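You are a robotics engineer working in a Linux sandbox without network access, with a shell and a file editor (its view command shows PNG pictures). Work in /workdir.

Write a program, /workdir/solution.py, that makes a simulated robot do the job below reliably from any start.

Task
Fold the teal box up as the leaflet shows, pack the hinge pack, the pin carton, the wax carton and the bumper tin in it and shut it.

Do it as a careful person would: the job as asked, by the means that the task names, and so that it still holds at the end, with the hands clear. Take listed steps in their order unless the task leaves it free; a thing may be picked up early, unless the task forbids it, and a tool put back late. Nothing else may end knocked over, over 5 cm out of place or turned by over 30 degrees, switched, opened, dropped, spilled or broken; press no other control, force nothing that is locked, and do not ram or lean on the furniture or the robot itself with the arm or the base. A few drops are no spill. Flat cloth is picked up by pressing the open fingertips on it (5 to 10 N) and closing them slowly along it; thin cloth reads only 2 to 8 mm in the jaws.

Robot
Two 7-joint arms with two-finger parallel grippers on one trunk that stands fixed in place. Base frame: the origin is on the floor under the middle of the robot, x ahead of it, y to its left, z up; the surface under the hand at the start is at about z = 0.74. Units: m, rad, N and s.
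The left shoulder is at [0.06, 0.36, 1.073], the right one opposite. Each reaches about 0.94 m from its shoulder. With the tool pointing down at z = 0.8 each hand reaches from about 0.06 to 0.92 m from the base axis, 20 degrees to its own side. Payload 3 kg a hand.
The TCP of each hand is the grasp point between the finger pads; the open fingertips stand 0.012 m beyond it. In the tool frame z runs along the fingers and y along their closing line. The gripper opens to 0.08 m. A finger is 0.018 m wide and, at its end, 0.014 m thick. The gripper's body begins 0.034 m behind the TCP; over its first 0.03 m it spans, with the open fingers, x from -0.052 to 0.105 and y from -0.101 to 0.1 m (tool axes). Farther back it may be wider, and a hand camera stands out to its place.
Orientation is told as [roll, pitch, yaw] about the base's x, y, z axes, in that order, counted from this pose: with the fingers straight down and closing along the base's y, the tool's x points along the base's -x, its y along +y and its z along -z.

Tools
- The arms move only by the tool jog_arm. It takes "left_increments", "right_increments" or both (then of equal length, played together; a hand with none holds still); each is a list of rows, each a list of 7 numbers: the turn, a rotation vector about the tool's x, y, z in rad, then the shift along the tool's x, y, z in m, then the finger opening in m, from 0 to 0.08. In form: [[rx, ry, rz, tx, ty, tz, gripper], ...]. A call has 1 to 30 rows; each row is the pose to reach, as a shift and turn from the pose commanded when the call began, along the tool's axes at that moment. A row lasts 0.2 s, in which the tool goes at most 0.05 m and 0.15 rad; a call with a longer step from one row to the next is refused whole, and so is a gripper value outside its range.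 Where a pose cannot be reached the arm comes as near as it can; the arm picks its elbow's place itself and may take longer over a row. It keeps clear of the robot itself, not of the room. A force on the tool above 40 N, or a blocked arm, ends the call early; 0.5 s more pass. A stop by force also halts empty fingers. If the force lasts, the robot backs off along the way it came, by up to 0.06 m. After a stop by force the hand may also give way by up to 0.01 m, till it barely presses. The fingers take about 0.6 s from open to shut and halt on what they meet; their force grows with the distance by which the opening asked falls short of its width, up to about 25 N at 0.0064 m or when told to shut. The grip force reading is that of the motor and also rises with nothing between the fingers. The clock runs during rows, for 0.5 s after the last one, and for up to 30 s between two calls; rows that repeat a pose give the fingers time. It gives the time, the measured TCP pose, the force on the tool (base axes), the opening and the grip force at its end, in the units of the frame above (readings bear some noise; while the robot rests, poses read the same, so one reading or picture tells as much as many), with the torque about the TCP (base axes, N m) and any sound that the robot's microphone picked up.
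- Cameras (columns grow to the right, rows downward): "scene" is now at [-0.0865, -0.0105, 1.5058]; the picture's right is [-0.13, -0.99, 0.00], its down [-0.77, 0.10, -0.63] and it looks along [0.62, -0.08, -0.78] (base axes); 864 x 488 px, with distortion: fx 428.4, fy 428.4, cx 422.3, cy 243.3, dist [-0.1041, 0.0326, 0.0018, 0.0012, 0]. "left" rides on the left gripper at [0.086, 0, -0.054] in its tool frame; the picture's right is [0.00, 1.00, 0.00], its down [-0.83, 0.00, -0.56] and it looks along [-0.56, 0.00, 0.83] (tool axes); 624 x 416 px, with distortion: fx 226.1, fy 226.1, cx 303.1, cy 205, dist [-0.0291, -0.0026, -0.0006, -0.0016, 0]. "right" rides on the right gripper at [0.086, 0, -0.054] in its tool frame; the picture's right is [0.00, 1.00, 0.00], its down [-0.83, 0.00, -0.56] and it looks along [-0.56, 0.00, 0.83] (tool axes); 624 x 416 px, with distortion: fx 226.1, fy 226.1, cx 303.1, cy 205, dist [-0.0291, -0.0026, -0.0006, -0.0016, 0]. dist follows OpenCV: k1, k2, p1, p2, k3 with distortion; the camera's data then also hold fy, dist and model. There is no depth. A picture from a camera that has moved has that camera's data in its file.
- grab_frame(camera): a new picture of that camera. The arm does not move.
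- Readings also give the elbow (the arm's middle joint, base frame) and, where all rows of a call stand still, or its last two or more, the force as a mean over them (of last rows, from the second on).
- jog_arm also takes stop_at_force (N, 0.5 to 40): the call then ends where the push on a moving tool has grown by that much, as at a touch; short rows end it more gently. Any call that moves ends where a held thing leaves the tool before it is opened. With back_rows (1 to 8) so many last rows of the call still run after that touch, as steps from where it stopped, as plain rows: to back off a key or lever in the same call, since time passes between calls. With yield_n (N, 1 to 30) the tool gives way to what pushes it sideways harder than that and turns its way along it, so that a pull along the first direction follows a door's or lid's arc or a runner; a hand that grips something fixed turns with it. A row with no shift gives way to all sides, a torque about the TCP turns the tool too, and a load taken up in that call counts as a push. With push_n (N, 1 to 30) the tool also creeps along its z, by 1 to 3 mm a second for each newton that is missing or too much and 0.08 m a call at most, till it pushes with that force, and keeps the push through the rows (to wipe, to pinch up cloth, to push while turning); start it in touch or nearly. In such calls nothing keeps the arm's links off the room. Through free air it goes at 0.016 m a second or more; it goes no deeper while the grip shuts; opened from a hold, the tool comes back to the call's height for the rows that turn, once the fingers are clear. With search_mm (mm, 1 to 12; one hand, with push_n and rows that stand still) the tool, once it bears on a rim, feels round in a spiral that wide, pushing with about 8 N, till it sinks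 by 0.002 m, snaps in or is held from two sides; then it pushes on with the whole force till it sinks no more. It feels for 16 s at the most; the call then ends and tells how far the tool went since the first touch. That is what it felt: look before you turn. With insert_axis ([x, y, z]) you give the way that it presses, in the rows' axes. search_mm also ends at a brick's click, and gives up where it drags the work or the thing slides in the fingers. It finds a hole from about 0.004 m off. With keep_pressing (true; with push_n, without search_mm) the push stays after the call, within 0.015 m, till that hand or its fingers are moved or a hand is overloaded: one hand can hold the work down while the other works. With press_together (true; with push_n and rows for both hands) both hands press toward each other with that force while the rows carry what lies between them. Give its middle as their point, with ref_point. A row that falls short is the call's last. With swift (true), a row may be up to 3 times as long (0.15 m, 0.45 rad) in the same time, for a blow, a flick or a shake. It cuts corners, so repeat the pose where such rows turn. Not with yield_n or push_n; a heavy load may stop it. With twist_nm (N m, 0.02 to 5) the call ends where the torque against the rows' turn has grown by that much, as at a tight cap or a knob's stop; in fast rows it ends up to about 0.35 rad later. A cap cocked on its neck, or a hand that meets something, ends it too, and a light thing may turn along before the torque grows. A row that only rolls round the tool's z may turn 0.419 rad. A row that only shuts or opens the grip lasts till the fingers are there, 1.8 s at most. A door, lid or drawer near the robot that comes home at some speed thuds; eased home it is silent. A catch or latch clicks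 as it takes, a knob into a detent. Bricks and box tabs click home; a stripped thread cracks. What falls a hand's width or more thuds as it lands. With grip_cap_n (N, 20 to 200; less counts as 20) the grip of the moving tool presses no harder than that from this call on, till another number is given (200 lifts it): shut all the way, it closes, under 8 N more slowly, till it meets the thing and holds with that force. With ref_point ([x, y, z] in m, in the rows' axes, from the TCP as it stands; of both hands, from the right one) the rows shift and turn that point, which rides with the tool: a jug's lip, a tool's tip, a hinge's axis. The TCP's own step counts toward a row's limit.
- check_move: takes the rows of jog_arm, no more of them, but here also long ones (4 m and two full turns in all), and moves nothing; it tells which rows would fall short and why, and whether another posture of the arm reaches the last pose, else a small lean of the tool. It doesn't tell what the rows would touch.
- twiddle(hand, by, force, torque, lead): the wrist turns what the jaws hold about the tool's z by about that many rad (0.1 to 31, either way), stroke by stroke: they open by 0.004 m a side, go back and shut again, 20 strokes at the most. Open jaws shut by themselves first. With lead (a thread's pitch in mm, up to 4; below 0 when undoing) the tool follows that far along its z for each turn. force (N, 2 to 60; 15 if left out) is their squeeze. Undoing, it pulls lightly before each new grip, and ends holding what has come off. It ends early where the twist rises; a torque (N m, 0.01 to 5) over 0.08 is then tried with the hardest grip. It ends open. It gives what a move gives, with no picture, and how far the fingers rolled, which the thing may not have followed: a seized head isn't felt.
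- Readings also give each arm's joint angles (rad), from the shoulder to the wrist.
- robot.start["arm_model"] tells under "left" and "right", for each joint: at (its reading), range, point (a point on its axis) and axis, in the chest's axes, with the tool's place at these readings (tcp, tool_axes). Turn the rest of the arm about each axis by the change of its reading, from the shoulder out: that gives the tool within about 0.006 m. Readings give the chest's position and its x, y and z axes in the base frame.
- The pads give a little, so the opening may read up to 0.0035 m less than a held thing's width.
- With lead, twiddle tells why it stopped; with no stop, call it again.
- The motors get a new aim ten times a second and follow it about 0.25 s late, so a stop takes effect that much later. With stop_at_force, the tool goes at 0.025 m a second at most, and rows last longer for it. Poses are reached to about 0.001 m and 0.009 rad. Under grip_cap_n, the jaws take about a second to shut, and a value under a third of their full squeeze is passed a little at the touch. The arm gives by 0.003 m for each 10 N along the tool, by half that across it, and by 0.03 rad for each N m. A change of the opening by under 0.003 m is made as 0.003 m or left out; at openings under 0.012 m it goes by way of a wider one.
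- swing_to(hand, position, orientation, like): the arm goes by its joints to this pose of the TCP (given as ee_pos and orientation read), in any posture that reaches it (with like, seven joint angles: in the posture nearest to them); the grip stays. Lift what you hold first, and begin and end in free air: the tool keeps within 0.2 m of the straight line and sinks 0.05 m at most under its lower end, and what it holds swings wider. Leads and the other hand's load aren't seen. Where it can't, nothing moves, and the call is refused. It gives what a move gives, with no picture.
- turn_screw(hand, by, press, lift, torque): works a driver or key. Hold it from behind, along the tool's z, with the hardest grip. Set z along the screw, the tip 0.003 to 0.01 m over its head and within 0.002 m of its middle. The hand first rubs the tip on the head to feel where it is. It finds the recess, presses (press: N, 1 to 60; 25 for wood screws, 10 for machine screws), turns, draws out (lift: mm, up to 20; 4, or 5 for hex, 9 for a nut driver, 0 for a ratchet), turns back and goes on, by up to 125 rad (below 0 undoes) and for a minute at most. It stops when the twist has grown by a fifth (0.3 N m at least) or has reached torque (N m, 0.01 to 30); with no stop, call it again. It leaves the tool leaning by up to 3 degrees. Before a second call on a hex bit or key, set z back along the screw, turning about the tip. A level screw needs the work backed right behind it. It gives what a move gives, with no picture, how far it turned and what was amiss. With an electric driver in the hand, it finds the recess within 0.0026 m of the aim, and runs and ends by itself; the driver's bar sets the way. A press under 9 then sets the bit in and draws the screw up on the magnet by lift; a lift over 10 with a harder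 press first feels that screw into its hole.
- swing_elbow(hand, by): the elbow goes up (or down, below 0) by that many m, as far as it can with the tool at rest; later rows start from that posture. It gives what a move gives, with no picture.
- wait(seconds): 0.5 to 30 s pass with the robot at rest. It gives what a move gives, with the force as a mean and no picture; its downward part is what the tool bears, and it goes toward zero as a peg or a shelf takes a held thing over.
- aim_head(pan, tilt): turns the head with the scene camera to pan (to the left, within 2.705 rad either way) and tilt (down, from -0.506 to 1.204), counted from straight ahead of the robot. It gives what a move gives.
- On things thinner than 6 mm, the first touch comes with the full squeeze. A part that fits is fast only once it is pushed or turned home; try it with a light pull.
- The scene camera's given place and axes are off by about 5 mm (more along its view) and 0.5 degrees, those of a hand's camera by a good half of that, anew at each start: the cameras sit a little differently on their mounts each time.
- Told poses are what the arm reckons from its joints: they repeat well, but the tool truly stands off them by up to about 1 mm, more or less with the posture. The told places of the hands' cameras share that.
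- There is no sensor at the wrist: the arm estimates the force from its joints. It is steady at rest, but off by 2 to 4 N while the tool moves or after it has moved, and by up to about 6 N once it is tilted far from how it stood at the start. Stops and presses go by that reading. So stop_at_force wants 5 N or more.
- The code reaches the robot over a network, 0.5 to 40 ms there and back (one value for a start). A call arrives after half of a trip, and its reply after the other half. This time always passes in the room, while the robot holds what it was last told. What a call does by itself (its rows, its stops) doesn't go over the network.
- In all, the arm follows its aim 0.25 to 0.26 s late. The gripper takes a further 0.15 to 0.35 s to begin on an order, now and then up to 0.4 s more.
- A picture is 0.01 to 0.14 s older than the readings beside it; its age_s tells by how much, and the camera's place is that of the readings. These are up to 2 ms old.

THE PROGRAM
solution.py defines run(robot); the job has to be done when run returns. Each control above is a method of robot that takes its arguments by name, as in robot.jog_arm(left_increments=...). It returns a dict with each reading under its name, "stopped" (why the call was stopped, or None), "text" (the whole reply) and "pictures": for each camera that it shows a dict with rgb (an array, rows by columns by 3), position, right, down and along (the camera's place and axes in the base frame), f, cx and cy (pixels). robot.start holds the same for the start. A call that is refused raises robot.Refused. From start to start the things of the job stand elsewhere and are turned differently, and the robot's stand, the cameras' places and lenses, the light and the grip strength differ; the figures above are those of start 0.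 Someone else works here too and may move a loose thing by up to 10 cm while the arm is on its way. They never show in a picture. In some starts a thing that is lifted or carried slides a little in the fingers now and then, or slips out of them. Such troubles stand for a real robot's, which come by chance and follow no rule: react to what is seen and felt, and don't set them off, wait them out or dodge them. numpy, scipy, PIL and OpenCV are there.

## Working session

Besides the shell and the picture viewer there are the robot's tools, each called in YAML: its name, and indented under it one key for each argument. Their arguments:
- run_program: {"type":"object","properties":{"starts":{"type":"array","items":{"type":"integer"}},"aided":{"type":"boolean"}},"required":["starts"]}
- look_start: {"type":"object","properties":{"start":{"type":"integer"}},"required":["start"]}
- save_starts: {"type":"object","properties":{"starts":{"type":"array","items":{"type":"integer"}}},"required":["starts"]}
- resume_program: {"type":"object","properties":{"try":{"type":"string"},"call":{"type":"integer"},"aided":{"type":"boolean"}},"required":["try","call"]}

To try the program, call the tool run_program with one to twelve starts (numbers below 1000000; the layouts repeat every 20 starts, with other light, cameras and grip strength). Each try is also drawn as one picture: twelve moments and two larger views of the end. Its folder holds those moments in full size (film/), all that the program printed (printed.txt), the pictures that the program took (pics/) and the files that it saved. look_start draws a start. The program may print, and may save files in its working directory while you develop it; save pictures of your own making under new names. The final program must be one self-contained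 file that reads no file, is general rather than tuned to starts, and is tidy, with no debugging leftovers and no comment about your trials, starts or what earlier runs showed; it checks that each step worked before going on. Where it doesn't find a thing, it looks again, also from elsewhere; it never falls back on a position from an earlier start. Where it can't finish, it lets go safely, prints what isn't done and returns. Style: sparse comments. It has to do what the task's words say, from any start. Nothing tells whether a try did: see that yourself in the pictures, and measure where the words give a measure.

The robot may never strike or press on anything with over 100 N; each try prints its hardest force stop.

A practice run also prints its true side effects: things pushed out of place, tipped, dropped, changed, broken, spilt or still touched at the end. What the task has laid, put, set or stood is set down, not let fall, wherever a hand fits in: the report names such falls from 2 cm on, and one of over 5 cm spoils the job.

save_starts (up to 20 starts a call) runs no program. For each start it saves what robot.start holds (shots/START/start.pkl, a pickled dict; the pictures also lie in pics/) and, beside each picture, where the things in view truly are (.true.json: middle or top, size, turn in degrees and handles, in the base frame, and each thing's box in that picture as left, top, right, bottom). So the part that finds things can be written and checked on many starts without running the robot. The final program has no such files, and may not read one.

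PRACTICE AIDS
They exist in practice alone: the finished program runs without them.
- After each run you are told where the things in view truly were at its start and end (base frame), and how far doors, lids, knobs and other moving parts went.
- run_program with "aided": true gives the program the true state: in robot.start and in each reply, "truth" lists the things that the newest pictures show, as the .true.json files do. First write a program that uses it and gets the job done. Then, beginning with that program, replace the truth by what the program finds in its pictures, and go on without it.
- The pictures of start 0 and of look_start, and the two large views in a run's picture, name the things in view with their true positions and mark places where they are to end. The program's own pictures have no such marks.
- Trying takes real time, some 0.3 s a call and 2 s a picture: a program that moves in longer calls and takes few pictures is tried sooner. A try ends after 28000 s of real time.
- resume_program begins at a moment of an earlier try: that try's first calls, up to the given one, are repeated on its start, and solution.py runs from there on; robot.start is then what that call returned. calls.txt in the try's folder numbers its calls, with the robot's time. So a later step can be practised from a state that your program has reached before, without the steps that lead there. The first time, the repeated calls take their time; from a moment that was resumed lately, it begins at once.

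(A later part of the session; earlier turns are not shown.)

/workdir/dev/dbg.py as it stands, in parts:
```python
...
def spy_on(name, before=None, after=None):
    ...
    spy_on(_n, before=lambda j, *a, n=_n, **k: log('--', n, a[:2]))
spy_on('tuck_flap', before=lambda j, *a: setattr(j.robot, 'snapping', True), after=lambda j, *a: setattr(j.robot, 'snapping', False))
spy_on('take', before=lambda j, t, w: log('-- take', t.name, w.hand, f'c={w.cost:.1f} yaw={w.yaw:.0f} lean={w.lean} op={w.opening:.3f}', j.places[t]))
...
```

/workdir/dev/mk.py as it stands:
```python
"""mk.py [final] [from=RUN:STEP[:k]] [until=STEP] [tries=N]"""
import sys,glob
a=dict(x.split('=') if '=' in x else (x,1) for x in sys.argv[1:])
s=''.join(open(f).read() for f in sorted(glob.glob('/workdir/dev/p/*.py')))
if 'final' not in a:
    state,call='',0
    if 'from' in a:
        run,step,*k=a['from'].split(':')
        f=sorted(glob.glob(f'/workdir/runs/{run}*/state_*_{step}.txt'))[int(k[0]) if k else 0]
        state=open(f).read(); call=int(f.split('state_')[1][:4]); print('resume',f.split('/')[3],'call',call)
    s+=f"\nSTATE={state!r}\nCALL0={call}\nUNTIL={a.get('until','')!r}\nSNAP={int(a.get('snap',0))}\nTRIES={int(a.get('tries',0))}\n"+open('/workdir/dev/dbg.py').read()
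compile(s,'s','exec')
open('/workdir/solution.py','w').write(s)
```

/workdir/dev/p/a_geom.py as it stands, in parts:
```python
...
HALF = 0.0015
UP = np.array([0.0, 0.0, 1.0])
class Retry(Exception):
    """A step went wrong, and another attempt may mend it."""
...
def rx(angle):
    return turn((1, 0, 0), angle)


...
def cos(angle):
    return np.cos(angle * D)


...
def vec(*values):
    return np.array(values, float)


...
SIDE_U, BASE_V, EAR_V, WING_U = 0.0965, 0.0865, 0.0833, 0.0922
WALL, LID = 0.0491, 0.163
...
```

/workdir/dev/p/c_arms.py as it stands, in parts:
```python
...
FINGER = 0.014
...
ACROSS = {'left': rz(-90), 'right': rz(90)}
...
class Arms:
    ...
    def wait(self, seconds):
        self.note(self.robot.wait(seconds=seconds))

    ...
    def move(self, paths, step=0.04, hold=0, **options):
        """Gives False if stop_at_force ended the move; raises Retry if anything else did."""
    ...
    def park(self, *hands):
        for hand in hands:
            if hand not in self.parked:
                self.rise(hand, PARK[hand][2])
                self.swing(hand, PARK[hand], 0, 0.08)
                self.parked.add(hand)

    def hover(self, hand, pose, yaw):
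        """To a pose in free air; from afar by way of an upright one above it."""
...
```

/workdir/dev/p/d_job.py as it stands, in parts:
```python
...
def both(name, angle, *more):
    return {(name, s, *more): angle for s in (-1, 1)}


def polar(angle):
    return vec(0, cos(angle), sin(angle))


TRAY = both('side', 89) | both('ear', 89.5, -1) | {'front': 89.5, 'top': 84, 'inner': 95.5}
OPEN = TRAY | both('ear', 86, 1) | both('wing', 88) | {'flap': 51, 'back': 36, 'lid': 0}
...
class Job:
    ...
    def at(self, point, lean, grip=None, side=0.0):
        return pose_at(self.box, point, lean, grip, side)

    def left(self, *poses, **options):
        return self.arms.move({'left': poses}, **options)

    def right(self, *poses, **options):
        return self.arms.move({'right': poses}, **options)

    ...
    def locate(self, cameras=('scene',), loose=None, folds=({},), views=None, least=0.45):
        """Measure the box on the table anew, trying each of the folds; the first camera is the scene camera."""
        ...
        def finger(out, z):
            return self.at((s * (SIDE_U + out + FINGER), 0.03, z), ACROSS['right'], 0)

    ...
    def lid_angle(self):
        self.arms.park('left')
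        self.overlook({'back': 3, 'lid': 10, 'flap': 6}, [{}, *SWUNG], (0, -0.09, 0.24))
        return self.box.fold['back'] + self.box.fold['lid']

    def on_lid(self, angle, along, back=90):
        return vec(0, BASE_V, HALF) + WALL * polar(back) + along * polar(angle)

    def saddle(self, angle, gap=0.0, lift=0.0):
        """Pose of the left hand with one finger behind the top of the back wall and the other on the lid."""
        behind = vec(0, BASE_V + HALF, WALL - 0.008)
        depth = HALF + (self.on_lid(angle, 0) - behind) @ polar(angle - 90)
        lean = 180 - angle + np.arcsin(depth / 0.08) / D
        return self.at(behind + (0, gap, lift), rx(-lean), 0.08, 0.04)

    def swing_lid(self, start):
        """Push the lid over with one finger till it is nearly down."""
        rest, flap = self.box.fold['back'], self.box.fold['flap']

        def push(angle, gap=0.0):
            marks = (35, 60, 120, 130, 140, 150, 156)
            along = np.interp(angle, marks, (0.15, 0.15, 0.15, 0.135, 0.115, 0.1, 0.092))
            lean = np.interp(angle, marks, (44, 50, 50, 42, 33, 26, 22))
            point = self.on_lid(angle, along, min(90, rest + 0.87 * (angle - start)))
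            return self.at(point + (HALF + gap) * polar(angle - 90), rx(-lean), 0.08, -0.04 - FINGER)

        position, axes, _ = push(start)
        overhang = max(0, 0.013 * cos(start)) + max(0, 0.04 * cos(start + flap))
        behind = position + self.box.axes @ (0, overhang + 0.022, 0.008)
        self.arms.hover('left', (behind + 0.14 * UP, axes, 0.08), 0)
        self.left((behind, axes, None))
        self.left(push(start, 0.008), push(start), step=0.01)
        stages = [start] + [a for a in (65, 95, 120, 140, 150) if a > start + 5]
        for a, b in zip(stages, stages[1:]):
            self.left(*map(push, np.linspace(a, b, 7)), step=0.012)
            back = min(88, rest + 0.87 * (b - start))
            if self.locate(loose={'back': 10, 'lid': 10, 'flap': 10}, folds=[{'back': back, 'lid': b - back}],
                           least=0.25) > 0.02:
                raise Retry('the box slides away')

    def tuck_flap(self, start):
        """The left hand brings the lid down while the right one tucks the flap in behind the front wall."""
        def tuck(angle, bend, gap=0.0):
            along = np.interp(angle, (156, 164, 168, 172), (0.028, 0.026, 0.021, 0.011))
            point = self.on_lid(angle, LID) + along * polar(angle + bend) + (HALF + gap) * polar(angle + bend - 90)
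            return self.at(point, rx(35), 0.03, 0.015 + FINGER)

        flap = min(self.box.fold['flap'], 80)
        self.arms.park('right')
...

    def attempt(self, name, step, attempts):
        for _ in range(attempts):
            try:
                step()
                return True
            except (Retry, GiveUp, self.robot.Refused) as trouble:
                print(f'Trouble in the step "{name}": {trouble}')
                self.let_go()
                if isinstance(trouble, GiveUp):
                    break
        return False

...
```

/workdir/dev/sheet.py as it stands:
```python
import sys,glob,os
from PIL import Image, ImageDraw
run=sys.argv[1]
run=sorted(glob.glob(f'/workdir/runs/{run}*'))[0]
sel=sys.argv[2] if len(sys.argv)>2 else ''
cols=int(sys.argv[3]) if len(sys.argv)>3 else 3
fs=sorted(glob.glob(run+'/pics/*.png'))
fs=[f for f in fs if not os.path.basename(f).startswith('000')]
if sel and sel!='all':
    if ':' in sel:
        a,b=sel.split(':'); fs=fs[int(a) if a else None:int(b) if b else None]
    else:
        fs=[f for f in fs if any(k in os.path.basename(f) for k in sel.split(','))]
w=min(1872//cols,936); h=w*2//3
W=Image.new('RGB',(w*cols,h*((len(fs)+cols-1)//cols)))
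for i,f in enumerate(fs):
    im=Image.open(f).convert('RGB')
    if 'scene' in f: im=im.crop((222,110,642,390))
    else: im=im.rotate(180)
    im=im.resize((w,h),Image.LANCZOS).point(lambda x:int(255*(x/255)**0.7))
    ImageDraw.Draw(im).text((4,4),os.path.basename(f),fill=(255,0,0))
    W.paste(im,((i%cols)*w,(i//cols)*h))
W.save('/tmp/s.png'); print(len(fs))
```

```bash
cd /workdir; python - <<'EOF'
p='dev/p/d_job.py'; s=open(p).read()
a=s.index("    def on_lid(self"); b=s.index("    def attempt(self")
s=s[:a]+'''    def saddle(self, angle, gap=0.0, lift=0.0):
        """Pose of the left hand with one finger behind the top of the back wall and the other on the lid."""
        behind = vec(0, BASE_V + HALF, WALL - 0.008)
        depth = HALF + (on_lid(angle, 0) - behind) @ polar(angle - 90)
        return self.at(behind + (0, gap, lift), rx(angle - 180 - np.arcsin(depth / 0.08) / D), 0.08, 0.04)

    def poke(self, point):
        """Pose of the right hand that puts the edge of its leading finger on a point of the box."""
        return self.at(point, rx(35), 0.03, 0.015 + FINGER)

    def swing_lid(self, start):
        """Push the lid over with one finger. While its own crease is stiff, the back wall rises first."""
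        rest, flap = self.box.fold['back'], self.box.fold['flap']

        def back(angle):
            return min(90, rest + 0.87 * (angle - start))

        def push(angle, gap=0.0):
            marks = (35, 60, 120, 130, 140, 150)
            along = np.interp(angle, marks, (0.15, 0.15, 0.15, 0.135, 0.115, 0.1))
            lean = np.interp(angle, marks, (44, 50, 50, 42, 33, 26))
            point = on_lid(angle, along, back(angle)) + (HALF + gap) * polar(angle - 90)
            return self.at(point, rx(-lean), 0.08, -0.04 - FINGER)

        position, axes, _ = push(start)
        overhang = max(0, 0.013 * cos(start)) + max(0, 0.04 * cos(start + flap))
        behind = position + self.box.axes @ (0, overhang + 0.022, 0.008)
        self.arms.hover('left', (behind + 0.14 * UP, axes, 0.08), 0)
        self.left((behind, axes, None))
        self.left(push(start, 0.008), push(start), step=0.01)
        stages = [start] + [a for a in (65, 95, 120, 140, 150) if a > start + 5]
        for a, b in zip(stages, stages[1:]):
            self.left(*map(push, np.linspace(a, b, 7)), step=0.012, stop_at_force=15)
            self.follow_lid(back(b), b)

    def prop_lid(self, start):
        """Once the lid is creased, the back wall has to be pushed up itself, and the box backed meanwhile."""
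        low = max(start, 123)
        stop = vec(0, -BASE_V - 2 * HALF, 0.04)
        self.arms.hover('right', self.poke(stop + (0, -0.06, 0.18)), 0)
        self.right(self.poke(stop + (0, -0.03, 0.03)), self.poke(stop + (0, -0.015, 0)))
        self.right(self.poke(stop), step=0.005)
        gap = 0.08 + 0.2 * max(0, cos(start))
        self.arms.hover('left', self.saddle(low, gap, 0.18), 0)
        self.left(self.saddle(low, gap), step=0.02)
        self.left(self.saddle(low, 0.001), self.saddle(max(low, 135), 0.001), step=0.005, stop_at_force=15)
        self.withdraw('right', (0, -0.01, 0), (0, -0.12, 0.04))
        self.left(*[self.saddle(a, 0.001) for a in (140, 145, 150) if a > low], step=0.005, stop_at_force=15)
        self.follow_lid(90, 150)

    def follow_lid(self, back, angle):
        if self.arms.reply['stopped']:
            raise Retry('the lid is caught')
        if self.locate(loose={'back': 10, 'lid': 10, 'flap': 10}, folds=[{'back': back, 'lid': angle - back}], least=0.25) > 0.02:
            raise Retry('the box slides away')

    def tuck_flap(self, flap):
        """The left hand brings the lid down while the right one tucks the flap in behind the front wall."""
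        def tuck(angle, bend, gap=0.0):
            along = np.interp(angle, (156, 164, 168, 172), (0.028, 0.026, 0.021, 0.011))
            return self.poke(on_lid(angle, LID) + along * polar(angle + bend) + (HALF + gap) * polar(angle + bend - 90))

        self.left(self.saddle(156, 0.006, 0.002), step=0.008)
        for top in (112, 118, 124):
            self.left(self.saddle(156), step=0.004)
            position, axes, opening = tuck(156, flap, 0.03)
            self.arms.hover('right', (position + self.box.axes @ (0, -0.08, 0.05), axes, opening), 0)
            self.right((position, axes, None), tuck(156, flap), step=0.02)
            self.right(*[tuck(156, bend) for bend in np.linspace(flap, top, 5)], step=0.004, hold=1)
            path = ((160, top), (164, top), (167, top), (170, top - 5), (172, top - 8))
            free = self.arms.move({'left': [self.saddle(angle) for angle, _ in path], 'right': [tuck(*p) for p in path]},
                                  step=0.002, hold=1, stop_at_force=18)
            self.withdraw('right', (0, -0.01, 0.002), (0, -0.1, 0.06))
            if free and self.left(self.saddle(177), step=0.002, stop_at_force=14):
                break
        self.withdraw('left', (0, 0.005, 0.012), (0, 0.05, 0.1))

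    def withdraw(self, hand, little, far):
        position = self.arms.aim[hand][0]
        self.arms.move({hand: [(position + self.box.axes @ little, None, None)]}, step=0.004)
        self.arms.move({hand: [(position + self.box.axes @ far, None, None)]})

    def shut(self):
        angle = self.lid_angle()
        if angle < 160:
            flap = min(self.box.fold['flap'], 80)
            self.arms.park('right')
            (self.swing_lid if self.box.fold['lid'] < 20 else self.prop_lid)(angle)
            self.tuck_flap(flap)
            if self.lid_angle() < 160:
                raise Retry('the flap has not gone in')
        self.right(self.at((0, -0.055, 0.1), ACROSS['right'], 0.06))
        self.right(self.at((0, -0.055, WALL), ACROSS['right']), step=0.004, stop_at_force=14)
        self.arms.wait(5)
        self.withdraw('right', (0, 0, 0.012), (0, -0.03, 0.17))
        angle = self.lid_angle()
        self.arms.park('right')
        if angle < 177:
            raise Retry('the lid has not stayed shut')

'''+s[b:]
s=s.replace('''TRAY = both(''','''def on_lid(angle, along, back=90):
    return vec(0, BASE_V, HALF) + WALL * polar(back) + along * polar(angle)


TRAY = both(''',1)
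open(p,'w').write(s)
p='dev/dbg.py'; s=open(p).read()
s=s.replace("spy_on('tuck_flap', before=lambda j, *a: setattr(j.robot, 'snapping', True), after=lambda j, *a: setattr(j.robot, 'snapping', False))","for _n in ('tuck_flap', 'prop_lid'): spy_on(_n, before=lambda j, *a: setattr(j.robot, 'snapping', True), after=lambda j, *a: setattr(j.robot, 'snapping', False))")
open(p,'w').write(s)
EOF
python dev/mk.py from=059:shut:1 tries=1 snap=1; sed -n '410,418p' runs/059*/calls.txt | cut -c1-100; head -3 runs/059*/calls.txt | cut -c1-200
```

```text
resume 059_start19 call 414
410 794.8 s grab_frame
411 796.8 s jog_arm
412 798.2 s jog_arm
413 800.3 s swing_to
414 801.2 s jog_arm
415 803.4 s swing_to
416 804.3 s jog_arm
417 804.4 s grab_frame
418 804.4 s grab_frame
1 1.4 s jog_arm
2 3.1 s swing_to
3 4.2 s jog_arm
```

resume_program:
  try: "059_start19"
  call: 414
  aided: true

```text
start 19: the program ran to its end; ended at 879 s after 66 calls; force stops 0; side effects: none; picture: runs/061_start19/film.png
truly, at the start (base frame, m): teal box middle [0.463, -0.129, 0.741], turned 2.0 degrees; hinge pack middle [0.762, -0.076, 0.75], turned -93.0 degrees; teal box inside top [0.463, -0.127, 0.743], turned 2.0 degrees; pin carton middle [0.67, 0.16, 0.75], turned -141.0 degrees; wax carton middle [0.761, 0.145, 0.749], turned -106.0 degrees; bumper tin middle [0.653, -0.069, 0.75], turned -151.0 degrees; leaflet middle [0.504, 0.347, 0.873], turned 2.0 degrees; teal box right lid wing middle [0.565, 0.096, 0.741], turned to 0.0 degrees (shut 90.0, open 0.0); teal box right front ear middle [0.588, -0.236, 0.741], turned to -0.0 degrees (shut 90.0, open 0.0); teal box lid flap middle [0.451, 0.19, 0.741], turned to 0.0 degrees (shut 90.0, open 0.0); teal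 box lid middle [0.455, 0.089, 0.741], turned to 0.0 degrees (shut 90.0, open 0.0); teal box inner wall middle [0.47, -0.295, 0.741], turned to -0.0 degrees (shut 90.0, open 0.0); teal box wall top middle [0.469, -0.268, 0.741], turned to -0.0 degrees (shut 90.0, open 0.0); teal box right back ear middle [0.58, -0.013, 0.741], turned to 0.0 degrees (shut 90.0, open 0.0); teal box front wall middle [0.467, -0.24, 0.741], turned to -0.0 degrees (shut 90.0, open 0.0); teal box right side middle [0.584, -0.124, 0.741], turned to 0.0 degrees (shut 90.0, open 0.0)
truly, at the end (base frame, m): teal box middle [0.46, -0.22, 0.741], turned 0.0 degrees; hinge pack middle [0.494, -0.176, 0.753], turned -90.0 degrees; teal box inside top [0.46, -0.218, 0.743], turned 0.0 degrees; pin carton middle [0.496, -0.262, 0.753], turned -90.0 degrees; wax carton middle [0.423, -0.181, 0.752], turned 90.0 degrees; bumper tin middle [0.427, -0.262, 0.753], turned 164.0 degrees; leaflet middle [0.504, 0.347, 0.873], turned 2.0 degrees; teal box wall top middle [0.46, -0.303, 0.791], turned to 89.8 degrees (shut 90.0, open 0.0); teal box front wall middle [0.46, -0.306, 0.766], turned to 89.4 degrees (shut 90.0, open 0.0); teal box left front ear middle [0.392, -0.303, 0.766], turned to 89.6 degrees (shut 90.0, open 0.0); teal box inner wall middle [0.46, -0.299, 0.766], turned to 89.4 degrees (shut 90.0, open 0.0); teal box lid flap middle [0.46, -0.295, 0.767], turned to 86.0 degrees (shut 90.0, open 0.0); teal box lid middle [0.46, -0.213, 0.789], turned to 93.7 degrees (shut 90.0, open 0.0); teal box left lid wing middle [0.368, -0.215, 0.77], turned to 90.6 degrees (shut 90.0, open 0.0); teal box left side middle [0.363, -0.219, 0.766], turned to 89.4 degrees (shut 90.0, open 0.0)
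truly, parts that move: teal box right lid wing turns from 90 (shut) to 0 (open) degrees: 0 at the start, 0 to 89.3 on the way, 88.9 at the end; teal box right front ear turns from 90 (shut) to 0 (open) degrees: -0 at the start, -0 to -0 on the way, -0 at the end; teal box lid flap turns from 90 (shut) to 0 (open) degrees: 0 at the start, 0 to 102.1 on the way, 86 at the end; teal box lid turns from 90 (shut) to 0 (open) degrees: 0 at the start, -0.8 to 93.7 on the way, 93.7 at the end; teal box inner wall turns from 90 (shut) to 0 (open) degrees: -0 at the start, -0 to 93.6 on the way, 89.4 at the end; teal box wall top turns from 90 (shut) to 0 (open) degrees: -0 at the start, -0 to 89.8 on the way, 89.8 at the end; teal box right back ear turns from 90 (shut) to 0 (open) degrees: 0 at the start, 0 to 92.2 on the way, 89.4 at the end; teal box front wall turns from 90 (shut) to 0 (open) degrees: -0 at the start, -0 to 89.4 on the way, 89.4 at the end
The box is folded, packed and shut.
```

```bash
cd /workdir; cat runs/061*/log.txt | sed -E 's/ q=\[[^]]*\]//g; s/ e-\+=.*w\+=[0-9\/]*//; s/ w-=.*//' | cut -c1-170 | tail -n +5
```

```text
#419 t=806 jog R p=[ 0.458 -0.305  1.08 ] F=[ 1. -1. -1.] g=0.0800  
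#420 t=809 swi R p=[ 0.42 -0.52  1.08] F=[0. 0. 0.] g=0.0800  
#421 t=810 swi R p=[ 0.459 -0.395  1.07 ] F=[-0. -2.  0.] g=0.0800  
#422 t=811 jog R p=[ 0.459 -0.395  0.953] F=[ 1. -1. -1.] g=0.0501  
     true [0.459, -0.216, 0.741] 0 lid=44 flap=51 top=90
#424 t=814 jog R p=[ 0.46  -0.35   0.773] F=[ 1. -1.  1.] g=0.0300  
     true [0.459, -0.216, 0.741] 0 back=50 top=90 w+=89
#426 t=815 jog R p=[ 0.46  -0.335  0.773] F=[ 1. -2.  0.] g=0.0300  
     true [0.459, -0.216, 0.741] 0 back=50 lid=44 top=90
#428 t=817 swi L p=[ 0.461 -0.056  1.07 ] F=[-0.  2. -0.] g=0.0797  
#429 t=820 jog L p=[ 0.461 -0.056  1.002] F=[ 1. -1. -0.] g=0.0797  
     true [0.459, -0.215, 0.741] 0 lid=44 flap=51 top=90
#431 t=822 jog L p=[ 0.461 -0.056  0.822] F=[ 0. -1.  1.] g=0.0797  
     true [0.459, -0.215, 0.741] 0 back=50 lid=44 top=90
#433 t=827 jog L p=[ 0.46  -0.142  0.819] F=[ 0.  2. -2.] g=0.0798  
     true [0.459, -0.216, 0.741] 0 back=86 lid=50 top=90
#435 t=828 jog R p=[ 0.459 -0.345  0.774] F=[ 1. -0. -0.] g=0.0300  
     true [0.46, -0.217, 0.741] 0 back=85 lid=50 top=90
#437 t=830 jog R p=[ 0.459 -0.455  0.813] F=[ 1. -1. -1.] g=0.0300  
     true [0.46, -0.218, 0.741] 0 back=84 lid=52 flap=51 top=90
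#439 t=831 jog L p=[ 0.46  -0.15   0.814] F=[ 1. -0. -0.] g=0.0797  
     true [0.459, -0.218, 0.741] 0 back=84 lid=66 flap=51 top=90
== locate #441 est [ 0.461 -0.219  0.74 ] yaw -0.5 found 0.64 err [ 2. -1.  1.] dyaw -0.5 tilt 0 top=84/90 back=83/84 lid=68/66 flap=50/51
#442 t=832 jog L p=[ 0.462 -0.153  0.814] F=[0. 0. 1.] g=0.0797  
     true [0.459, -0.218, 0.741] 0 back=85 lid=69 flap=51 top=90
#444 t=834 jog L p=[ 0.462 -0.158  0.812] F=[-1.  2.  1.] g=0.0798  
     true [0.459, -0.218, 0.741] 0 back=90 lid=66 flap=51 top=90
#446 t=835 jog R p=[ 0.459 -0.431  0.915] F=[ 1. -1. -2.] g=0.0300  
     true [0.459, -0.219, 0.741] 0 back=90 lid=66 flap=51 top=90
#448 t=837 jog R p=[ 0.459 -0.338  0.838] F=[ 2. -2. -0.] g=0.0300  
     true [0.459, -0.219, 0.741] 0 back=90 lid=67 flap=53 top=90 w+=89
#450 t=839 jog R p=[ 0.46  -0.316  0.823] F=[ 1. -6. -0.] g=0.0295  
     true [0.46, -0.219, 0.741] 0 back=86 lid=70 flap=102 top=90 w+=89
#452 t=843 jog L p=[ 0.462 -0.166  0.808] F=[-1.  4.  7.] g=0.0796 R p=[ 0.459 -0.326  0.795] F=[ 2. -5. -3.] g=0.0294  
     true [0.46, -0.22, 0.741] 0 back=89 lid=80 flap=97 top=90 w+=89
#454 t=844 jog R p=[ 0.46  -0.335  0.797] F=[ 1. -1. -2.] g=0.0300  
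     true [0.46, -0.22, 0.741] 0 back=88 lid=83 flap=93 top=90 w+=89
#456 t=846 jog R p=[ 0.46  -0.425  0.855] F=[ 1. -0. -0.] g=0.0300  
     true [0.46, -0.22, 0.741] 0 back=88 lid=84 flap=92 top=90
#458 t=847 jog L p=[ 0.461 -0.167  0.801] F=[-1.  2.  2.] g=0.0796  
     true [0.46, -0.22, 0.741] 0 back=87 lid=90 flap=89 top=90
#460 t=849 jog L p=[ 0.462 -0.163  0.812] F=[ 0. -0. -1.] g=0.0797  
     true [0.46, -0.22, 0.741] 0 back=87 lid=90 flap=89 top=90
#462 t=850 jog L p=[ 0.462 -0.118  0.9  ] F=[-1. -0. -1.] g=0.0797  
     true [0.46, -0.22, 0.741] 0 back=87 lid=90 flap=89 top=90 w+=89
#464 t=852 jog L p=[ 0.462 -0.117  1.12 ] F=[ 0. -1. -1.] g=0.0797  
#465 t=855 swi L p=[0.42 0.3  1.12] F=[ 0.  0. -1.] g=0.0797  
#466 t=856 jog R p=[ 0.459 -0.425  1.06 ] F=[ 0. -2. -2.] g=0.0300  
#467 t=859 swi R p=[ 0.46  -0.309  1.07 ] F=[ 0. -1. -1.] g=0.0300  
#468 t=860 jog R p=[ 0.46  -0.309  0.992] F=[ 1. -1.  1.] g=0.0796  
== locate #470 est [ 0.4603 -0.2192  0.74  ] yaw -0.3 found 0.86 err [0. 1. 1.] dyaw -0.3 tilt 0 top=84/90 inner=96/89 back=89 lid=88/90 flap=88/89
#471 t=862 jog R p=[ 0.459 -0.275  0.852] F=[-0. -1.  1.] g=0.0611  
#472 t=866 jog R p=[ 0.46  -0.274  0.802] F=[-1. -1.  4.] g=0.0612  
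#474 t=872 jog R p=[ 0.459 -0.275  0.812] F=[ 0. -1. -1.] g=0.0611  
#475 t=874 jog R p=[ 0.46  -0.304  0.97 ] F=[ 1. -1. -1.] g=0.0611  
#476 t=875 jog R p=[ 0.46  -0.309  0.992] F=[ 0. -1. -0.] g=0.0800  
== locate #478 est [ 0.4602 -0.219   0.74  ] yaw -0.5 found 0.83 err [0. 1. 1.] dyaw -0.5 tilt 0 top=84/90 inner=96/89 back=90 lid=90/94 flap=88/86
#479 t=877 jog R p=[ 0.459 -0.309  1.08 ] F=[ 1. -2. -1.] g=0.0800  
#480 t=879 swi R p=[ 0.42 -0.52  1.08] F=[ 1. -1.  0.] g=0.0800  
!! The box is folded, packed and shut.
end t 879.4 cpu 2.971408575
```

```bash
cd /workdir; sed -i 's/for top in (112, 118, 124):/for top in (115, 120, 125):/' dev/p/d_job.py; python dev/mk.py
```

```text
(no output)
```

run_program:
  starts: [15,3,2]
  aided: true

```text
start 15: the program ran to its end; ended at 428 s after 252 calls; force stops 3, the hardest at 40 N; side effects: none; picture: runs/062_start15/film.png
truly, at the start (base frame, m): teal box middle [0.45, -0.235, 0.741], turned -25.0 degrees; hinge pack middle [0.747, -0.236, 0.75], turned 163.0 degrees; teal box inside top [0.45, -0.233, 0.743], turned -25.0 degrees; pin carton middle [0.626, -0.297, 0.75], turned 97.0 degrees; wax carton middle [0.75, -0.068, 0.749], turned 27.0 degrees; bumper tin middle [0.651, -0.136, 0.752], turned 127.0 degrees; teal box right front ear middle [0.511, -0.388, 0.741], turned to -0.0 degrees (shut 90.0, open 0.0); teal box inner wall middle [0.378, -0.385, 0.741], turned to -0.0 degrees (shut 90.0, open 0.0); leaflet middle [0.511, 0.208, 0.873], turned 1.0 degrees; teal box wall top middle [0.39, -0.36, 0.741], turned to -0.0 degrees (shut 90.0, open 0.0); teal box front wall middle [0.402, -0.335, 0.741], turned to -0.0 degrees (shut 90.0, open 0.0); teal box right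 side middle [0.559, -0.287, 0.741], turned to 0.0 degrees (shut 90.0, open 0.0); teal box left lid wing middle [0.444, 0.012, 0.741], turned to 0.0 degrees (shut 90.0, open 0.0); teal box left back ear middle [0.388, -0.083, 0.741], turned to 0.0 degrees (shut 90.0, open 0.0); teal box lid middle [0.543, -0.038, 0.741], turned to 0.0 degrees (shut 90.0, open 0.0); teal box lid flap middle [0.587, 0.053, 0.741], turned to -0.0 degrees (shut 90.0, open 0.0)
truly, at the end (base frame, m): teal box middle [0.459, -0.365, 0.742], turned 0.0 degrees; hinge pack middle [0.747, -0.236, 0.75], turned 163.0 degrees; teal box inside top [0.459, -0.363, 0.743], turned 0.0 degrees; pin carton middle [0.676, -0.316, 0.75], turned 90.0 degrees; wax carton middle [0.75, -0.068, 0.749], turned 27.0 degrees; bumper tin middle [0.76, -0.149, 0.75], turned 127.0 degrees; teal box left front ear middle [0.354, -0.477, 0.764], turned to -1.2 degrees (shut 90.0, open 0.0); leaflet middle [0.511, 0.208, 0.873], turned 1.0 degrees; teal box inner wall middle [0.46, -0.531, 0.741], turned to -0.1 degrees (shut 90.0, open 0.0); teal box wall top middle [0.46, -0.504, 0.741], turned to -0.1 degrees (shut 90.0, open 0.0); teal box front wall middle [0.46, -0.476, 0.742], turned to -0.2 degrees (shut 90.0, open 0.0); teal box right front ear middle [0.565, -0.477, 0.764], turned to -1.1 degrees (shut 90.0, open 0.0); teal box left side middle [0.354, -0.365, 0.765], turned to 69.7 degrees (shut 90.0, open 0.0); teal box right side middle [0.564, -0.364, 0.765], turned to 70.0 degrees (shut 90.0, open 0.0); shop rag middle [0.526, 0.602, 0.883], its own corners [[0.629, 0.535, 0.883], [0.623, 0.673, 0.883], [0.427, 0.665, 0.883], [0.433, 0.528, 0.885]], 100% lying open; teal box left back ear middle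 [0.354, -0.254, 0.764], turned to 0.0 degrees (shut 90.0, open 0.0)
truly, parts that move: teal box right front ear turns from 90 (shut) to 0 (open) degrees: -0 at the start, -1.9 to -0 on the way, -1.1 at the end; teal box inner wall turns from 90 (shut) to 0 (open) degrees: -0 at the start, -11.9 to -0 on the way, -0.1 at the end; teal box wall top turns from 90 (shut) to 0 (open) degrees: -0 at the start, -11.6 to -0 on the way, -0.1 at the end; teal box front wall turns from 90 (shut) to 0 (open) degrees: -0 at the start, -9.1 to 5.9 on the way, -0.2 at the end; teal box right side turns from 90 (shut) to 0 (open) degrees: 0 at the start, -0.8 to 119.8 on the way, 70 at the end; teal box left lid wing turns from 90 (shut) to 0 (open) degrees: 0 at the start, 0 to 0 on the way, 0 at the end; teal box left back ear turns from 90 (shut) to 0 (open) degrees: 0 at the start, 0 to 0 on the way, 0 at the end; teal box lid turns from 90 (shut) to 0 (open) degrees: 0 at the start, -0.9 to 0 on the way, 0 at the end
Trouble in the step "fold the sides up": stopped in row 12 (right hand): the force on the tool passed its limit at 40 N (the readings are from after the stop); the commanded pose is now the measured one
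Trouble in the step "fold the sides up": stopped in row 10 (right hand): the force on the tool passed its limit at 40 N (the readings are from after the stop); the commanded pose is now the measured one
Trouble in the step "fold the sides up": stopped in row 9 (right hand): the force on the tool passed its limit at 40 N (the readings are from after the stop); the commanded pose is now the measured one
Trouble in the step "fold the ears in": a hand fell short of its pose
Trouble in the step "fold the ears in": a hand fell short of its pose
Trouble in the step "fold the ears in": a hand fell short of its pose
Trouble in the step "fold the ears in": a hand fell short of its pose
Not done: fold the ears in; roll the front wall in; fold the wings, the flap and the back wall; pack the things; shut the lid

start 3: the program ran to its end; ended at 889 s after 464 calls; force stops 0; side effects: none; picture: runs/062_start3/film.png
truly, at the start (base frame, m): teal box middle [0.513, -0.103, 0.741], turned 38.0 degrees; hinge pack middle [0.773, -0.098, 0.75], turned 98.0 degrees; teal box inside top [0.512, -0.101, 0.743], turned 38.0 degrees; pin carton middle [0.712, 0.062, 0.75], turned 71.0 degrees; wax carton middle [0.694, 0.184, 0.749], turned 63.0 degrees; bumper tin middle [0.787, 0.007, 0.75], turned -86.0 degrees; leaflet middle [0.616, 0.354, 0.873], turned 0.0 degrees; teal box right lid wing middle [0.465, 0.139, 0.741], turned to 0.0 degrees (shut 90.0, open 0.0); teal box wall top middle [0.599, -0.213, 0.741], turned to -0.0 degrees (shut 90.0, open 0.0); teal box front wall middle [0.581, -0.191, 0.741], turned to -0.0 degrees (shut 90.0, open 0.0); teal box inner wall middle [0.615, -0.234, 0.741], turned to -0.0 degrees (shut 90.0, open 0.0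); teal box right back ear middle [0.54, 0.059, 0.741], turned to 0.0 degrees (shut 90.0, open 0.0); teal box left front ear middle [0.487, -0.266, 0.741], turned to -0.0 degrees (shut 90.0, open 0.0); teal box right front ear middle [0.678, -0.117, 0.741], turned to -0.0 degrees (shut 90.0, open 0.0); teal box left side middle [0.417, -0.177, 0.741], turned to 0.0 degrees (shut 90.0, open 0.0); teal box right side middle [0.609, -0.028, 0.741], turned to 0.0 degrees (shut 90.0, open 0.0)
truly, at the end (base frame, m): teal box middle [0.483, -0.221, 0.741], turned 0.0 degrees; hinge pack middle [0.516, -0.175, 0.753], turned 90.0 degrees; teal box inside top [0.483, -0.219, 0.743], turned 0.0 degrees; pin carton middle [0.519, -0.256, 0.753], turned 90.0 degrees; wax carton middle [0.445, -0.189, 0.752], turned 90.0 degrees; bumper tin middle [0.449, -0.264, 0.753], turned -86.0 degrees; leaflet middle [0.616, 0.354, 0.873], turned 0.0 degrees; teal box wall top middle [0.483, -0.304, 0.791], turned to 83.9 degrees (shut 90.0, open 0.0); teal box front wall middle [0.483, -0.308, 0.766], turned to 89.4 degrees (shut 90.0, open 0.0); teal box inner wall middle [0.483, -0.301, 0.767], turned to 95.2 degrees (shut 90.0, open 0.0); teal box lid flap middle [0.483, -0.296, 0.767], turned to 86.0 degrees (shut 90.0, open 0.0); teal box lid middle [0.483, -0.214, 0.789], turned to 93.7 degrees (shut 90.0, open 0.0); teal box left side middle [0.386, -0.221, 0.766], turned to 89.4 degrees (shut 90.0, open 0.0); teal box left lid wing middle [0.39, -0.217, 0.77], turned to 88.6 degrees (shut 90.0, open 0.0)
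truly, parts that move: teal box right lid wing turns from 90 (shut) to 0 (open) degrees: 0 at the start, 0 to 143.8 on the way, 87.6 at the end; teal box wall top turns from 90 (shut) to 0 (open) degrees: -0 at the start, -11.6 to 98.5 on the way, 83.9 at the end; teal box front wall turns from 90 (shut) to 0 (open) degrees: -0 at the start, -9.1 to 91.2 on the way, 89.4 at the end; teal box inner wall turns from 90 (shut) to 0 (open) degrees: -0 at the start, -12 to 109.4 on the way, 95.2 at the end; teal box right back ear turns from 90 (shut) to 0 (open) degrees: 0 at the start, -3 to 147.8 on the way, 89.4 at the end; teal box left front ear turns from 90 (shut) to 0 (open) degrees: -0 at the start, -4.7 to 135.6 on the way, 89.6 at the end; teal box right front ear turns from 90 (shut) to 0 (open) degrees: -0 at the start, -2.9 to 134.7 on the way, 89.6 at the end; teal box left side turns from 90 (shut) to 0 (open) degrees: 0 at the start, 0 to 135.3 on the way, 89.4 at the end
Trouble in the step "pack the things": the right jaws read 0.0000 m instead of 0.0450 m
The box is folded, packed and shut.

start 2: the program ran to its end; ended at 730 s after 361 calls; force stops 2, the hardest at 64 N; side effects: none; picture: runs/062_start2/film.png
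truly, at the start (base frame, m): teal box middle [0.515, -0.149, 0.742], turned -34.0 degrees; hinge pack middle [0.75, -0.004, 0.753], turned 51.0 degrees; teal box inside top [0.516, -0.147, 0.743], turned -34.0 degrees; pin carton middle [0.7, -0.116, 0.753], turned -9.0 degrees; wax carton middle [0.638, 0.136, 0.752], turned 163.0 degrees; bumper tin middle [0.739, 0.179, 0.75], turned 10.0 degrees; leaflet middle [0.54, 0.344, 0.873], turned 0.0 degrees; teal box left lid wing middle [0.544, 0.096, 0.741], turned to 0.0 degrees (shut 90.0, open 0.0); teal box lid middle [0.635, 0.032, 0.741], turned to -0.0 degrees (shut 90.0, open 0.0); teal box lid flap middle [0.691, 0.117, 0.741], turned to 0.0 degrees (shut 90.0, open 0.0); teal box left back ear middle [0.475, 0.01, 0.741], turned to 0.0 degrees (shut 90.0, open 0.0); teal box back wall middle [0.576, -0.056, 0.742], turned to -0.0 degrees (shut 90.0, open 0.0); teal box right front ear middle [0.553, -0.309, 0.741], turned to 0.0 degrees (shut 90.0, open 0.0); teal box right side middle [0.616, -0.216, 0.741], turned to -0.0 degrees (shut 90.0, open 0.0); teal box right lid wing middle [0.729, -0.027, 0.741], turned to -0.0 degrees (shut 90.0, open 0.0); teal box left side middle [0.414, -0.082, 0.741], turned to -0.0 degrees (shut 90.0, open 0.0)
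truly, at the end (base frame, m): teal box middle [0.452, -0.148, 0.742], turned 1.0 degrees; hinge pack middle [0.796, -0.15, 0.75], turned 90.0 degrees; teal box inside top [0.452, -0.146, 0.743], turned 1.0 degrees; pin carton middle [0.797, -0.257, 0.75], turned -90.0 degrees; wax carton middle [0.713, -0.233, 0.749], turned 91.0 degrees; bumper tin middle [0.739, 0.179, 0.75], turned 10.0 degrees; leaflet middle [0.54, 0.344, 0.873], turned 0.0 degrees; teal box inner wall middle [0.455, -0.262, 0.793], turned to 30.3 degrees (shut 90.0, open 0.0); teal box wall top middle [0.455, -0.276, 0.77], turned to 63.5 degrees (shut 90.0, open 0.0); teal box lid flap middle [0.444, 0.171, 0.742], turned to 0.1 degrees (shut 90.0, open 0.0); teal box left front ear middle [0.382, -0.238, 0.77], turned to 79.8 degrees (shut 90.0, open 0.0); teal box front wall middle [0.455, -0.256, 0.754], turned to 31.2 degrees (shut 90.0, open 0.0); teal box right front ear middle [0.526, -0.234, 0.77], turned to 79.8 degrees (shut 90.0, open 0.0); teal box lid middle [0.446, 0.069, 0.741], turned to 0.0 degrees (shut 90.0, open 0.0)
truly, parts that move: teal box left lid wing turns from 90 (shut) to 0 (open) degrees: 0 at the start, 0 to 0 on the way, 0 at the end; teal box lid turns from 90 (shut) to 0 (open) degrees: -0 at the start, -1.1 to 0.4 on the way, 0 at the end; teal box lid flap turns from 90 (shut) to 0 (open) degrees: 0 at the start, 0 to 0.1 on the way, 0.1 at the end; teal box left back ear turns from 90 (shut) to 0 (open) degrees: 0 at the start, -1.8 to 148.5 on the way, 87.3 at the end; teal box back wall turns from 90 (shut) to 0 (open) degrees: -0 at the start, -2.3 to 2.9 on the way, -0 at the end; teal box right front ear turns from 90 (shut) to 0 (open) degrees: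 0 at the start, -1.1 to 135.1 on the way, 79.8 at the end; teal box right side turns from 90 (shut) to 0 (open) degrees: -0 at the start, -0 to 135.2 on the way, 80.4 at the end; teal box right lid wing turns from 90 (shut) to 0 (open) degrees: -0 at the start, -0 to 0.1 on the way, 0.1 at the end
Trouble in the step "fold the sides up": the box is not seen as it should be
Trouble in the step "roll the front wall in": the right jaws read 0.0204 m instead of 0.0094 m
Trouble in the step "roll the front wall in": stopped in row 7 (right hand): the force on the tool passed its limit at 42 N (the readings are from after the stop); the commanded pose is now the measured one
Trouble in the step "roll the front wall in": a hand fell short of its pose
Trouble in the step "roll the front wall in": stopped in row 18 (right hand): the force on the tool passed its limit at 64 N (the readings are from after the stop); the commanded pose is now the measured one
Not done: roll the front wall in; fold the wings, the flap and the back wall; pack the things; shut the lid
```

```bash
cd /workdir; for r in runs/06[2-4]*; do echo == $r; grep -E "^!!|^####|STOP|REFUSED|^end" $r/log.txt | sed -E 's/ q=\[[^]]*\]//g' | cut -c1-220; done
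```

```text
== runs/062_start15
######## survey at call 0 t=0 cpu 0
######## fold_sides at call 6 t=6 cpu 1
#53 t=76 jog L p=[ 0.504 -0.079  0.755] F=[-1. -0.  1.] g=0.0800 R p=[ 0.437 -0.351  0.755] F=[-0. -0.  0.] g=0.0798 STOP stopped in row 12 (right hand): the force on the tool passed its limit at 40 N (the readings are f
!! Trouble in the step "fold the sides up": stopped in row 12 (right hand): the force on the tool passed its limit at 40 N (the readings are from after the stop); the commanded pose is now the measured one
######## fold_sides at call 63 t=92 cpu 2
#72 t=105 jog L p=[ 0.487 -0.102  0.755] F=[-1. -2.  2.] g=0.0800 R p=[ 0.439 -0.378  0.755] F=[ 1.  1. -1.] g=0.0797 STOP stopped in row 10 (right hand): the force on the tool passed its limit at 40 N (the readings are 
!! Trouble in the step "fold the sides up": stopped in row 10 (right hand): the force on the tool passed its limit at 40 N (the readings are from after the stop); the commanded pose is now the measured one
######## fold_sides at call 82 t=120 cpu 2
#91 t=133 jog L p=[ 0.475 -0.119  0.755] F=[-1.  1.  2.] g=0.0800 R p=[ 0.444 -0.398  0.755] F=[1. 0. 1.] g=0.0798 STOP stopped in row 9 (right hand): the force on the tool passed its limit at 40 N (the readings are from
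!! Trouble in the step "fold the sides up": stopped in row 9 (right hand): the force on the tool passed its limit at 40 N (the readings are from after the stop); the commanded pose is now the measured one
######## fold_sides at call 101 t=149 cpu 2
######## fold_ears at call 180 t=294 cpu 3
!! Trouble in the step "fold the ears in": a hand fell short of its pose
######## fold_ears at call 195 t=327 cpu 3
!! Trouble in the step "fold the ears in": a hand fell short of its pose
######## fold_ears at call 214 t=360 cpu 4
!! Trouble in the step "fold the ears in": a hand fell short of its pose
######## fold_ears at call 233 t=395 cpu 4
!! Trouble in the step "fold the ears in": a hand fell short of its pose
!! Not done: fold the ears in; roll the front wall in; fold the wings, the flap and the back wall; pack the things; shut the lid
end t 428.1 cpu 4.050160026
== runs/062_start2
######## survey at call 0 t=0 cpu 0
######## fold_sides at call 6 t=8 cpu 1
!! Trouble in the step "fold the sides up": the box is not seen as it should be
######## fold_sides at call 133 t=218 cpu 3
######## fold_ears at call 183 t=315 cpu 4
######## roll_front at call 241 t=495 cpu 5
#265 t=549 jog R p=[ 0.487 -0.284  0.765] F=[-1.  0. -0.] g=0.0248 STOP stopped in row 3 (right hand): the held thing left the tool; the commanded pose is now the measured one 
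!! Trouble in the step "roll the front wall in": the right jaws read 0.0204 m instead of 0.0094 m
######## roll_front at call 279 t=572 cpu 5
#298 t=609 jog R p=[ 0.49  -0.293  0.808] F=[-1. -3.  4.] g=0.0400 STOP stopped in row 7 (right hand): the force on the tool passed its limit at 42 N (the readings are from after the 
!! Trouble in the step "roll the front wall in": stopped in row 7 (right hand): the force on the tool passed its limit at 42 N (the readings are from after the stop); the commanded pose is now the measured one
######## roll_front at call 308 t=627 cpu 5
!! Trouble in the step "roll the front wall in": a hand fell short of its pose
######## roll_front at call 337 t=687 cpu 6
#351 t=711 jog R p=[ 0.489 -0.352  0.692] F=[-2. -2. -2.] g=0.0392 STOP stopped in row 18 (right hand): the force on the tool passed its limit at 64 N (the readings are from after th 
!! Trouble in the step "roll the front wall in": stopped in row 18 (right hand): the force on the tool passed its limit at 64 N (the readings are from after the stop); the commanded pose is now the measured one
!! Not done: roll the front wall in; fold the wings, the flap and the back wall; pack the things; shut the lid
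end t 730.2 cpu 5.804682925
== runs/062_start3
######## survey at call 0 t=0 cpu 0
######## fold_sides at call 5 t=6 cpu 1
######## fold_ears at call 112 t=197 cpu 3
######## roll_front at call 170 t=376 cpu 3
######## fold_lid at call 211 t=454 cpu 4
######## pack at call 290 t=627 cpu 5
!! Trouble in the step "pack the things": the right jaws read 0.0000 m instead of 0.0450 m
######## pack at call 307 t=654 cpu 5
#345 t=704 jog R p=[ 0.517 -0.244  0.763] F=[-2.  1. -1.] g=0.0371 STOP stopped in row 7 (right hand): the force on the tool changed by as much as was asked; the commanded pose now l 
######## shut at call 413 t=803 cpu 8
!! The box is folded, packed and shut.
end t 889.3 cpu 10.628320372
```

```bash
cd /workdir; grep -vE "   see " runs/062_start15/log.txt | sed -n '/^#4[4-9] /,/^#56 /p;/^######## fold_ears at call 180/,/^!!/p' | cut -c1-330; grep bench runs/062*/log.txt; python dev/sheet.py 062_start15 scene 4
```

```text
#44 t=62 swi R p=[ 0.42 -0.52  1.08] F=[ 1.  1. -0.] g=0.0798 q=[-0.5 -0.5  0.1  2.5  0.   1.1 -0.5]  
== locate #45 est [ 0.4478 -0.2361  0.74  ] yaw -25.5 found 0.99 err [-2. -1. -0.] dyaw -0.5 tilt 0
#47 t=65 swi L p=[ 0.543 -0.038  1.07 ] F=[-1. -0.  1.] g=0.0800 q=[ 0.6  0.2  0.   1.8 -0.   1.1 -0.9]  
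#48 t=66 jog L p=[ 0.542 -0.037  0.952] F=[-0.  0.  1.] g=0.0800 q=[ 0.6  0.4  0.1  1.9 -0.   0.9 -1.3]  
#49 t=68 swi R p=[ 0.421 -0.29   1.07 ] F=[-0.  1. -1.] g=0.0798 q=[ 0.4 -0.6 -0.2  2.6 -0.1  1.1 -1.3]  
#50 t=70 jog R p=[ 0.422 -0.29   0.952] F=[ 1.  0. -0.] g=0.0798 q=[ 0.3 -0.4 -0.1  2.8 -0.1  0.7 -0.9]  
#51 t=72 jog L p=[ 0.542 -0.037  0.764] F=[0. 0. 1.] g=0.0800 q=[ 0.6  0.7  0.1  1.9 -0.1  0.5 -1.3] R p=[ 0.422 -0.29   0.764] F=[-0. -0.  0.] g=0.0798 q=[ 0.2  0.3 -0.   2.8  0.1  0.1 -1. ]  
#52 t=74 jog L p=[ 0.543 -0.038  0.755] F=[-0.  1.  5.] g=0.0800 q=[ 0.6  0.7  0.1  1.9 -0.1  0.5 -1.3] R p=[ 0.422 -0.29   0.755] F=[-1.  0.  3.] g=0.0798 q=[ 0.2  0.3 -0.   2.8  0.1  0.  -1. ]  
#53 t=76 jog L p=[ 0.504 -0.079  0.755] F=[-1. -0.  1.] g=0.0800 q=[ 0.8  0.7  0.   1.9 -0.   0.5 -1. ] R p=[ 0.437 -0.351  0.755] F=[-0. -0.  0.] g=0.0798 q=[ 0.   0.4  0.   2.7 -0.   0.1 -1.3] STOP stopped in row 12 (right hand): the force on the tool passed its limit at 40 N (the readings are from after th 
!! Trouble in the step "fold the sides up": stopped in row 12 (right hand): the force on the tool passed its limit at 40 N (the readings are from after the stop); the commanded pose is now the measured one
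-- let_go ()
#54 t=78 jog L p=[ 0.504 -0.079  0.755] F=[-1.  0.  0.] g=0.0800 q=[ 0.8  0.7  0.   1.9 -0.   0.5 -1. ]  
#55 t=79 jog L p=[ 0.505 -0.079  0.825] F=[0. 0. 2.] g=0.0800 q=[ 0.8  0.6  0.   1.9 -0.   0.6 -1. ]  
#56 t=80 jog R p=[ 0.437 -0.35   0.755] F=[-0. -0.  0.] g=0.0798 q=[ 0.   0.4  0.   2.7 -0.   0.1 -1.3]  
######## fold_ears at call 180 t=294 cpu 3
-- press (0.19,)
#181 t=297 swi L p=[ 0.455 -0.171  1.071] F=[ 1. -0.  2.] g=0.0796 q=[ 0.9  0.4  0.   1.6 -0.   1.2 -0.6]  
#182 t=299 jog L p=[ 0.455 -0.171  0.952] F=[-1.  0.  0.] g=0.0796 q=[ 0.9  0.5  0.   1.7 -0.   0.9 -0.6]  
#183 t=302 jog L p=[ 0.455 -0.172  0.764] F=[ 1. -0.  2.] g=0.0796 q=[ 0.9  0.8  0.   1.7 -0.   0.6 -0.6]  
#184 t=304 jog L p=[ 0.455 -0.172  0.755] F=[-3.  4. 12.] g=0.0796 q=[ 0.9  0.8  0.   1.7 -0.   0.6 -0.6]  
-- crease_side (-1, 143)
#185 t=308 jog R p=[ 0.317 -0.332  0.838] F=[ 0.  1. -2.] g=0.0000 q=[-0.9 -1.3  1.6  3.   1.6  1.3 -2.3]  ['right hand out of reach, approached as far as the arm can: row 6 (row 6: the arm would meet the other arm; short by 0.024 m and 0.0 rad)']
!! Trouble in the step "fold the ears in": a hand fell short of its pose
runs/062_start15/log.txt:bench 0.25925582955007154 -0.49193261917065717 0.1160000000000001
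runs/062_start2/log.txt:bench 0.2601440942267041 -0.33946590212922956 0.2520000000000001
runs/062_start3/log.txt:bench 0.3623002551698945 -0.3395861315352935 0.264
24
```

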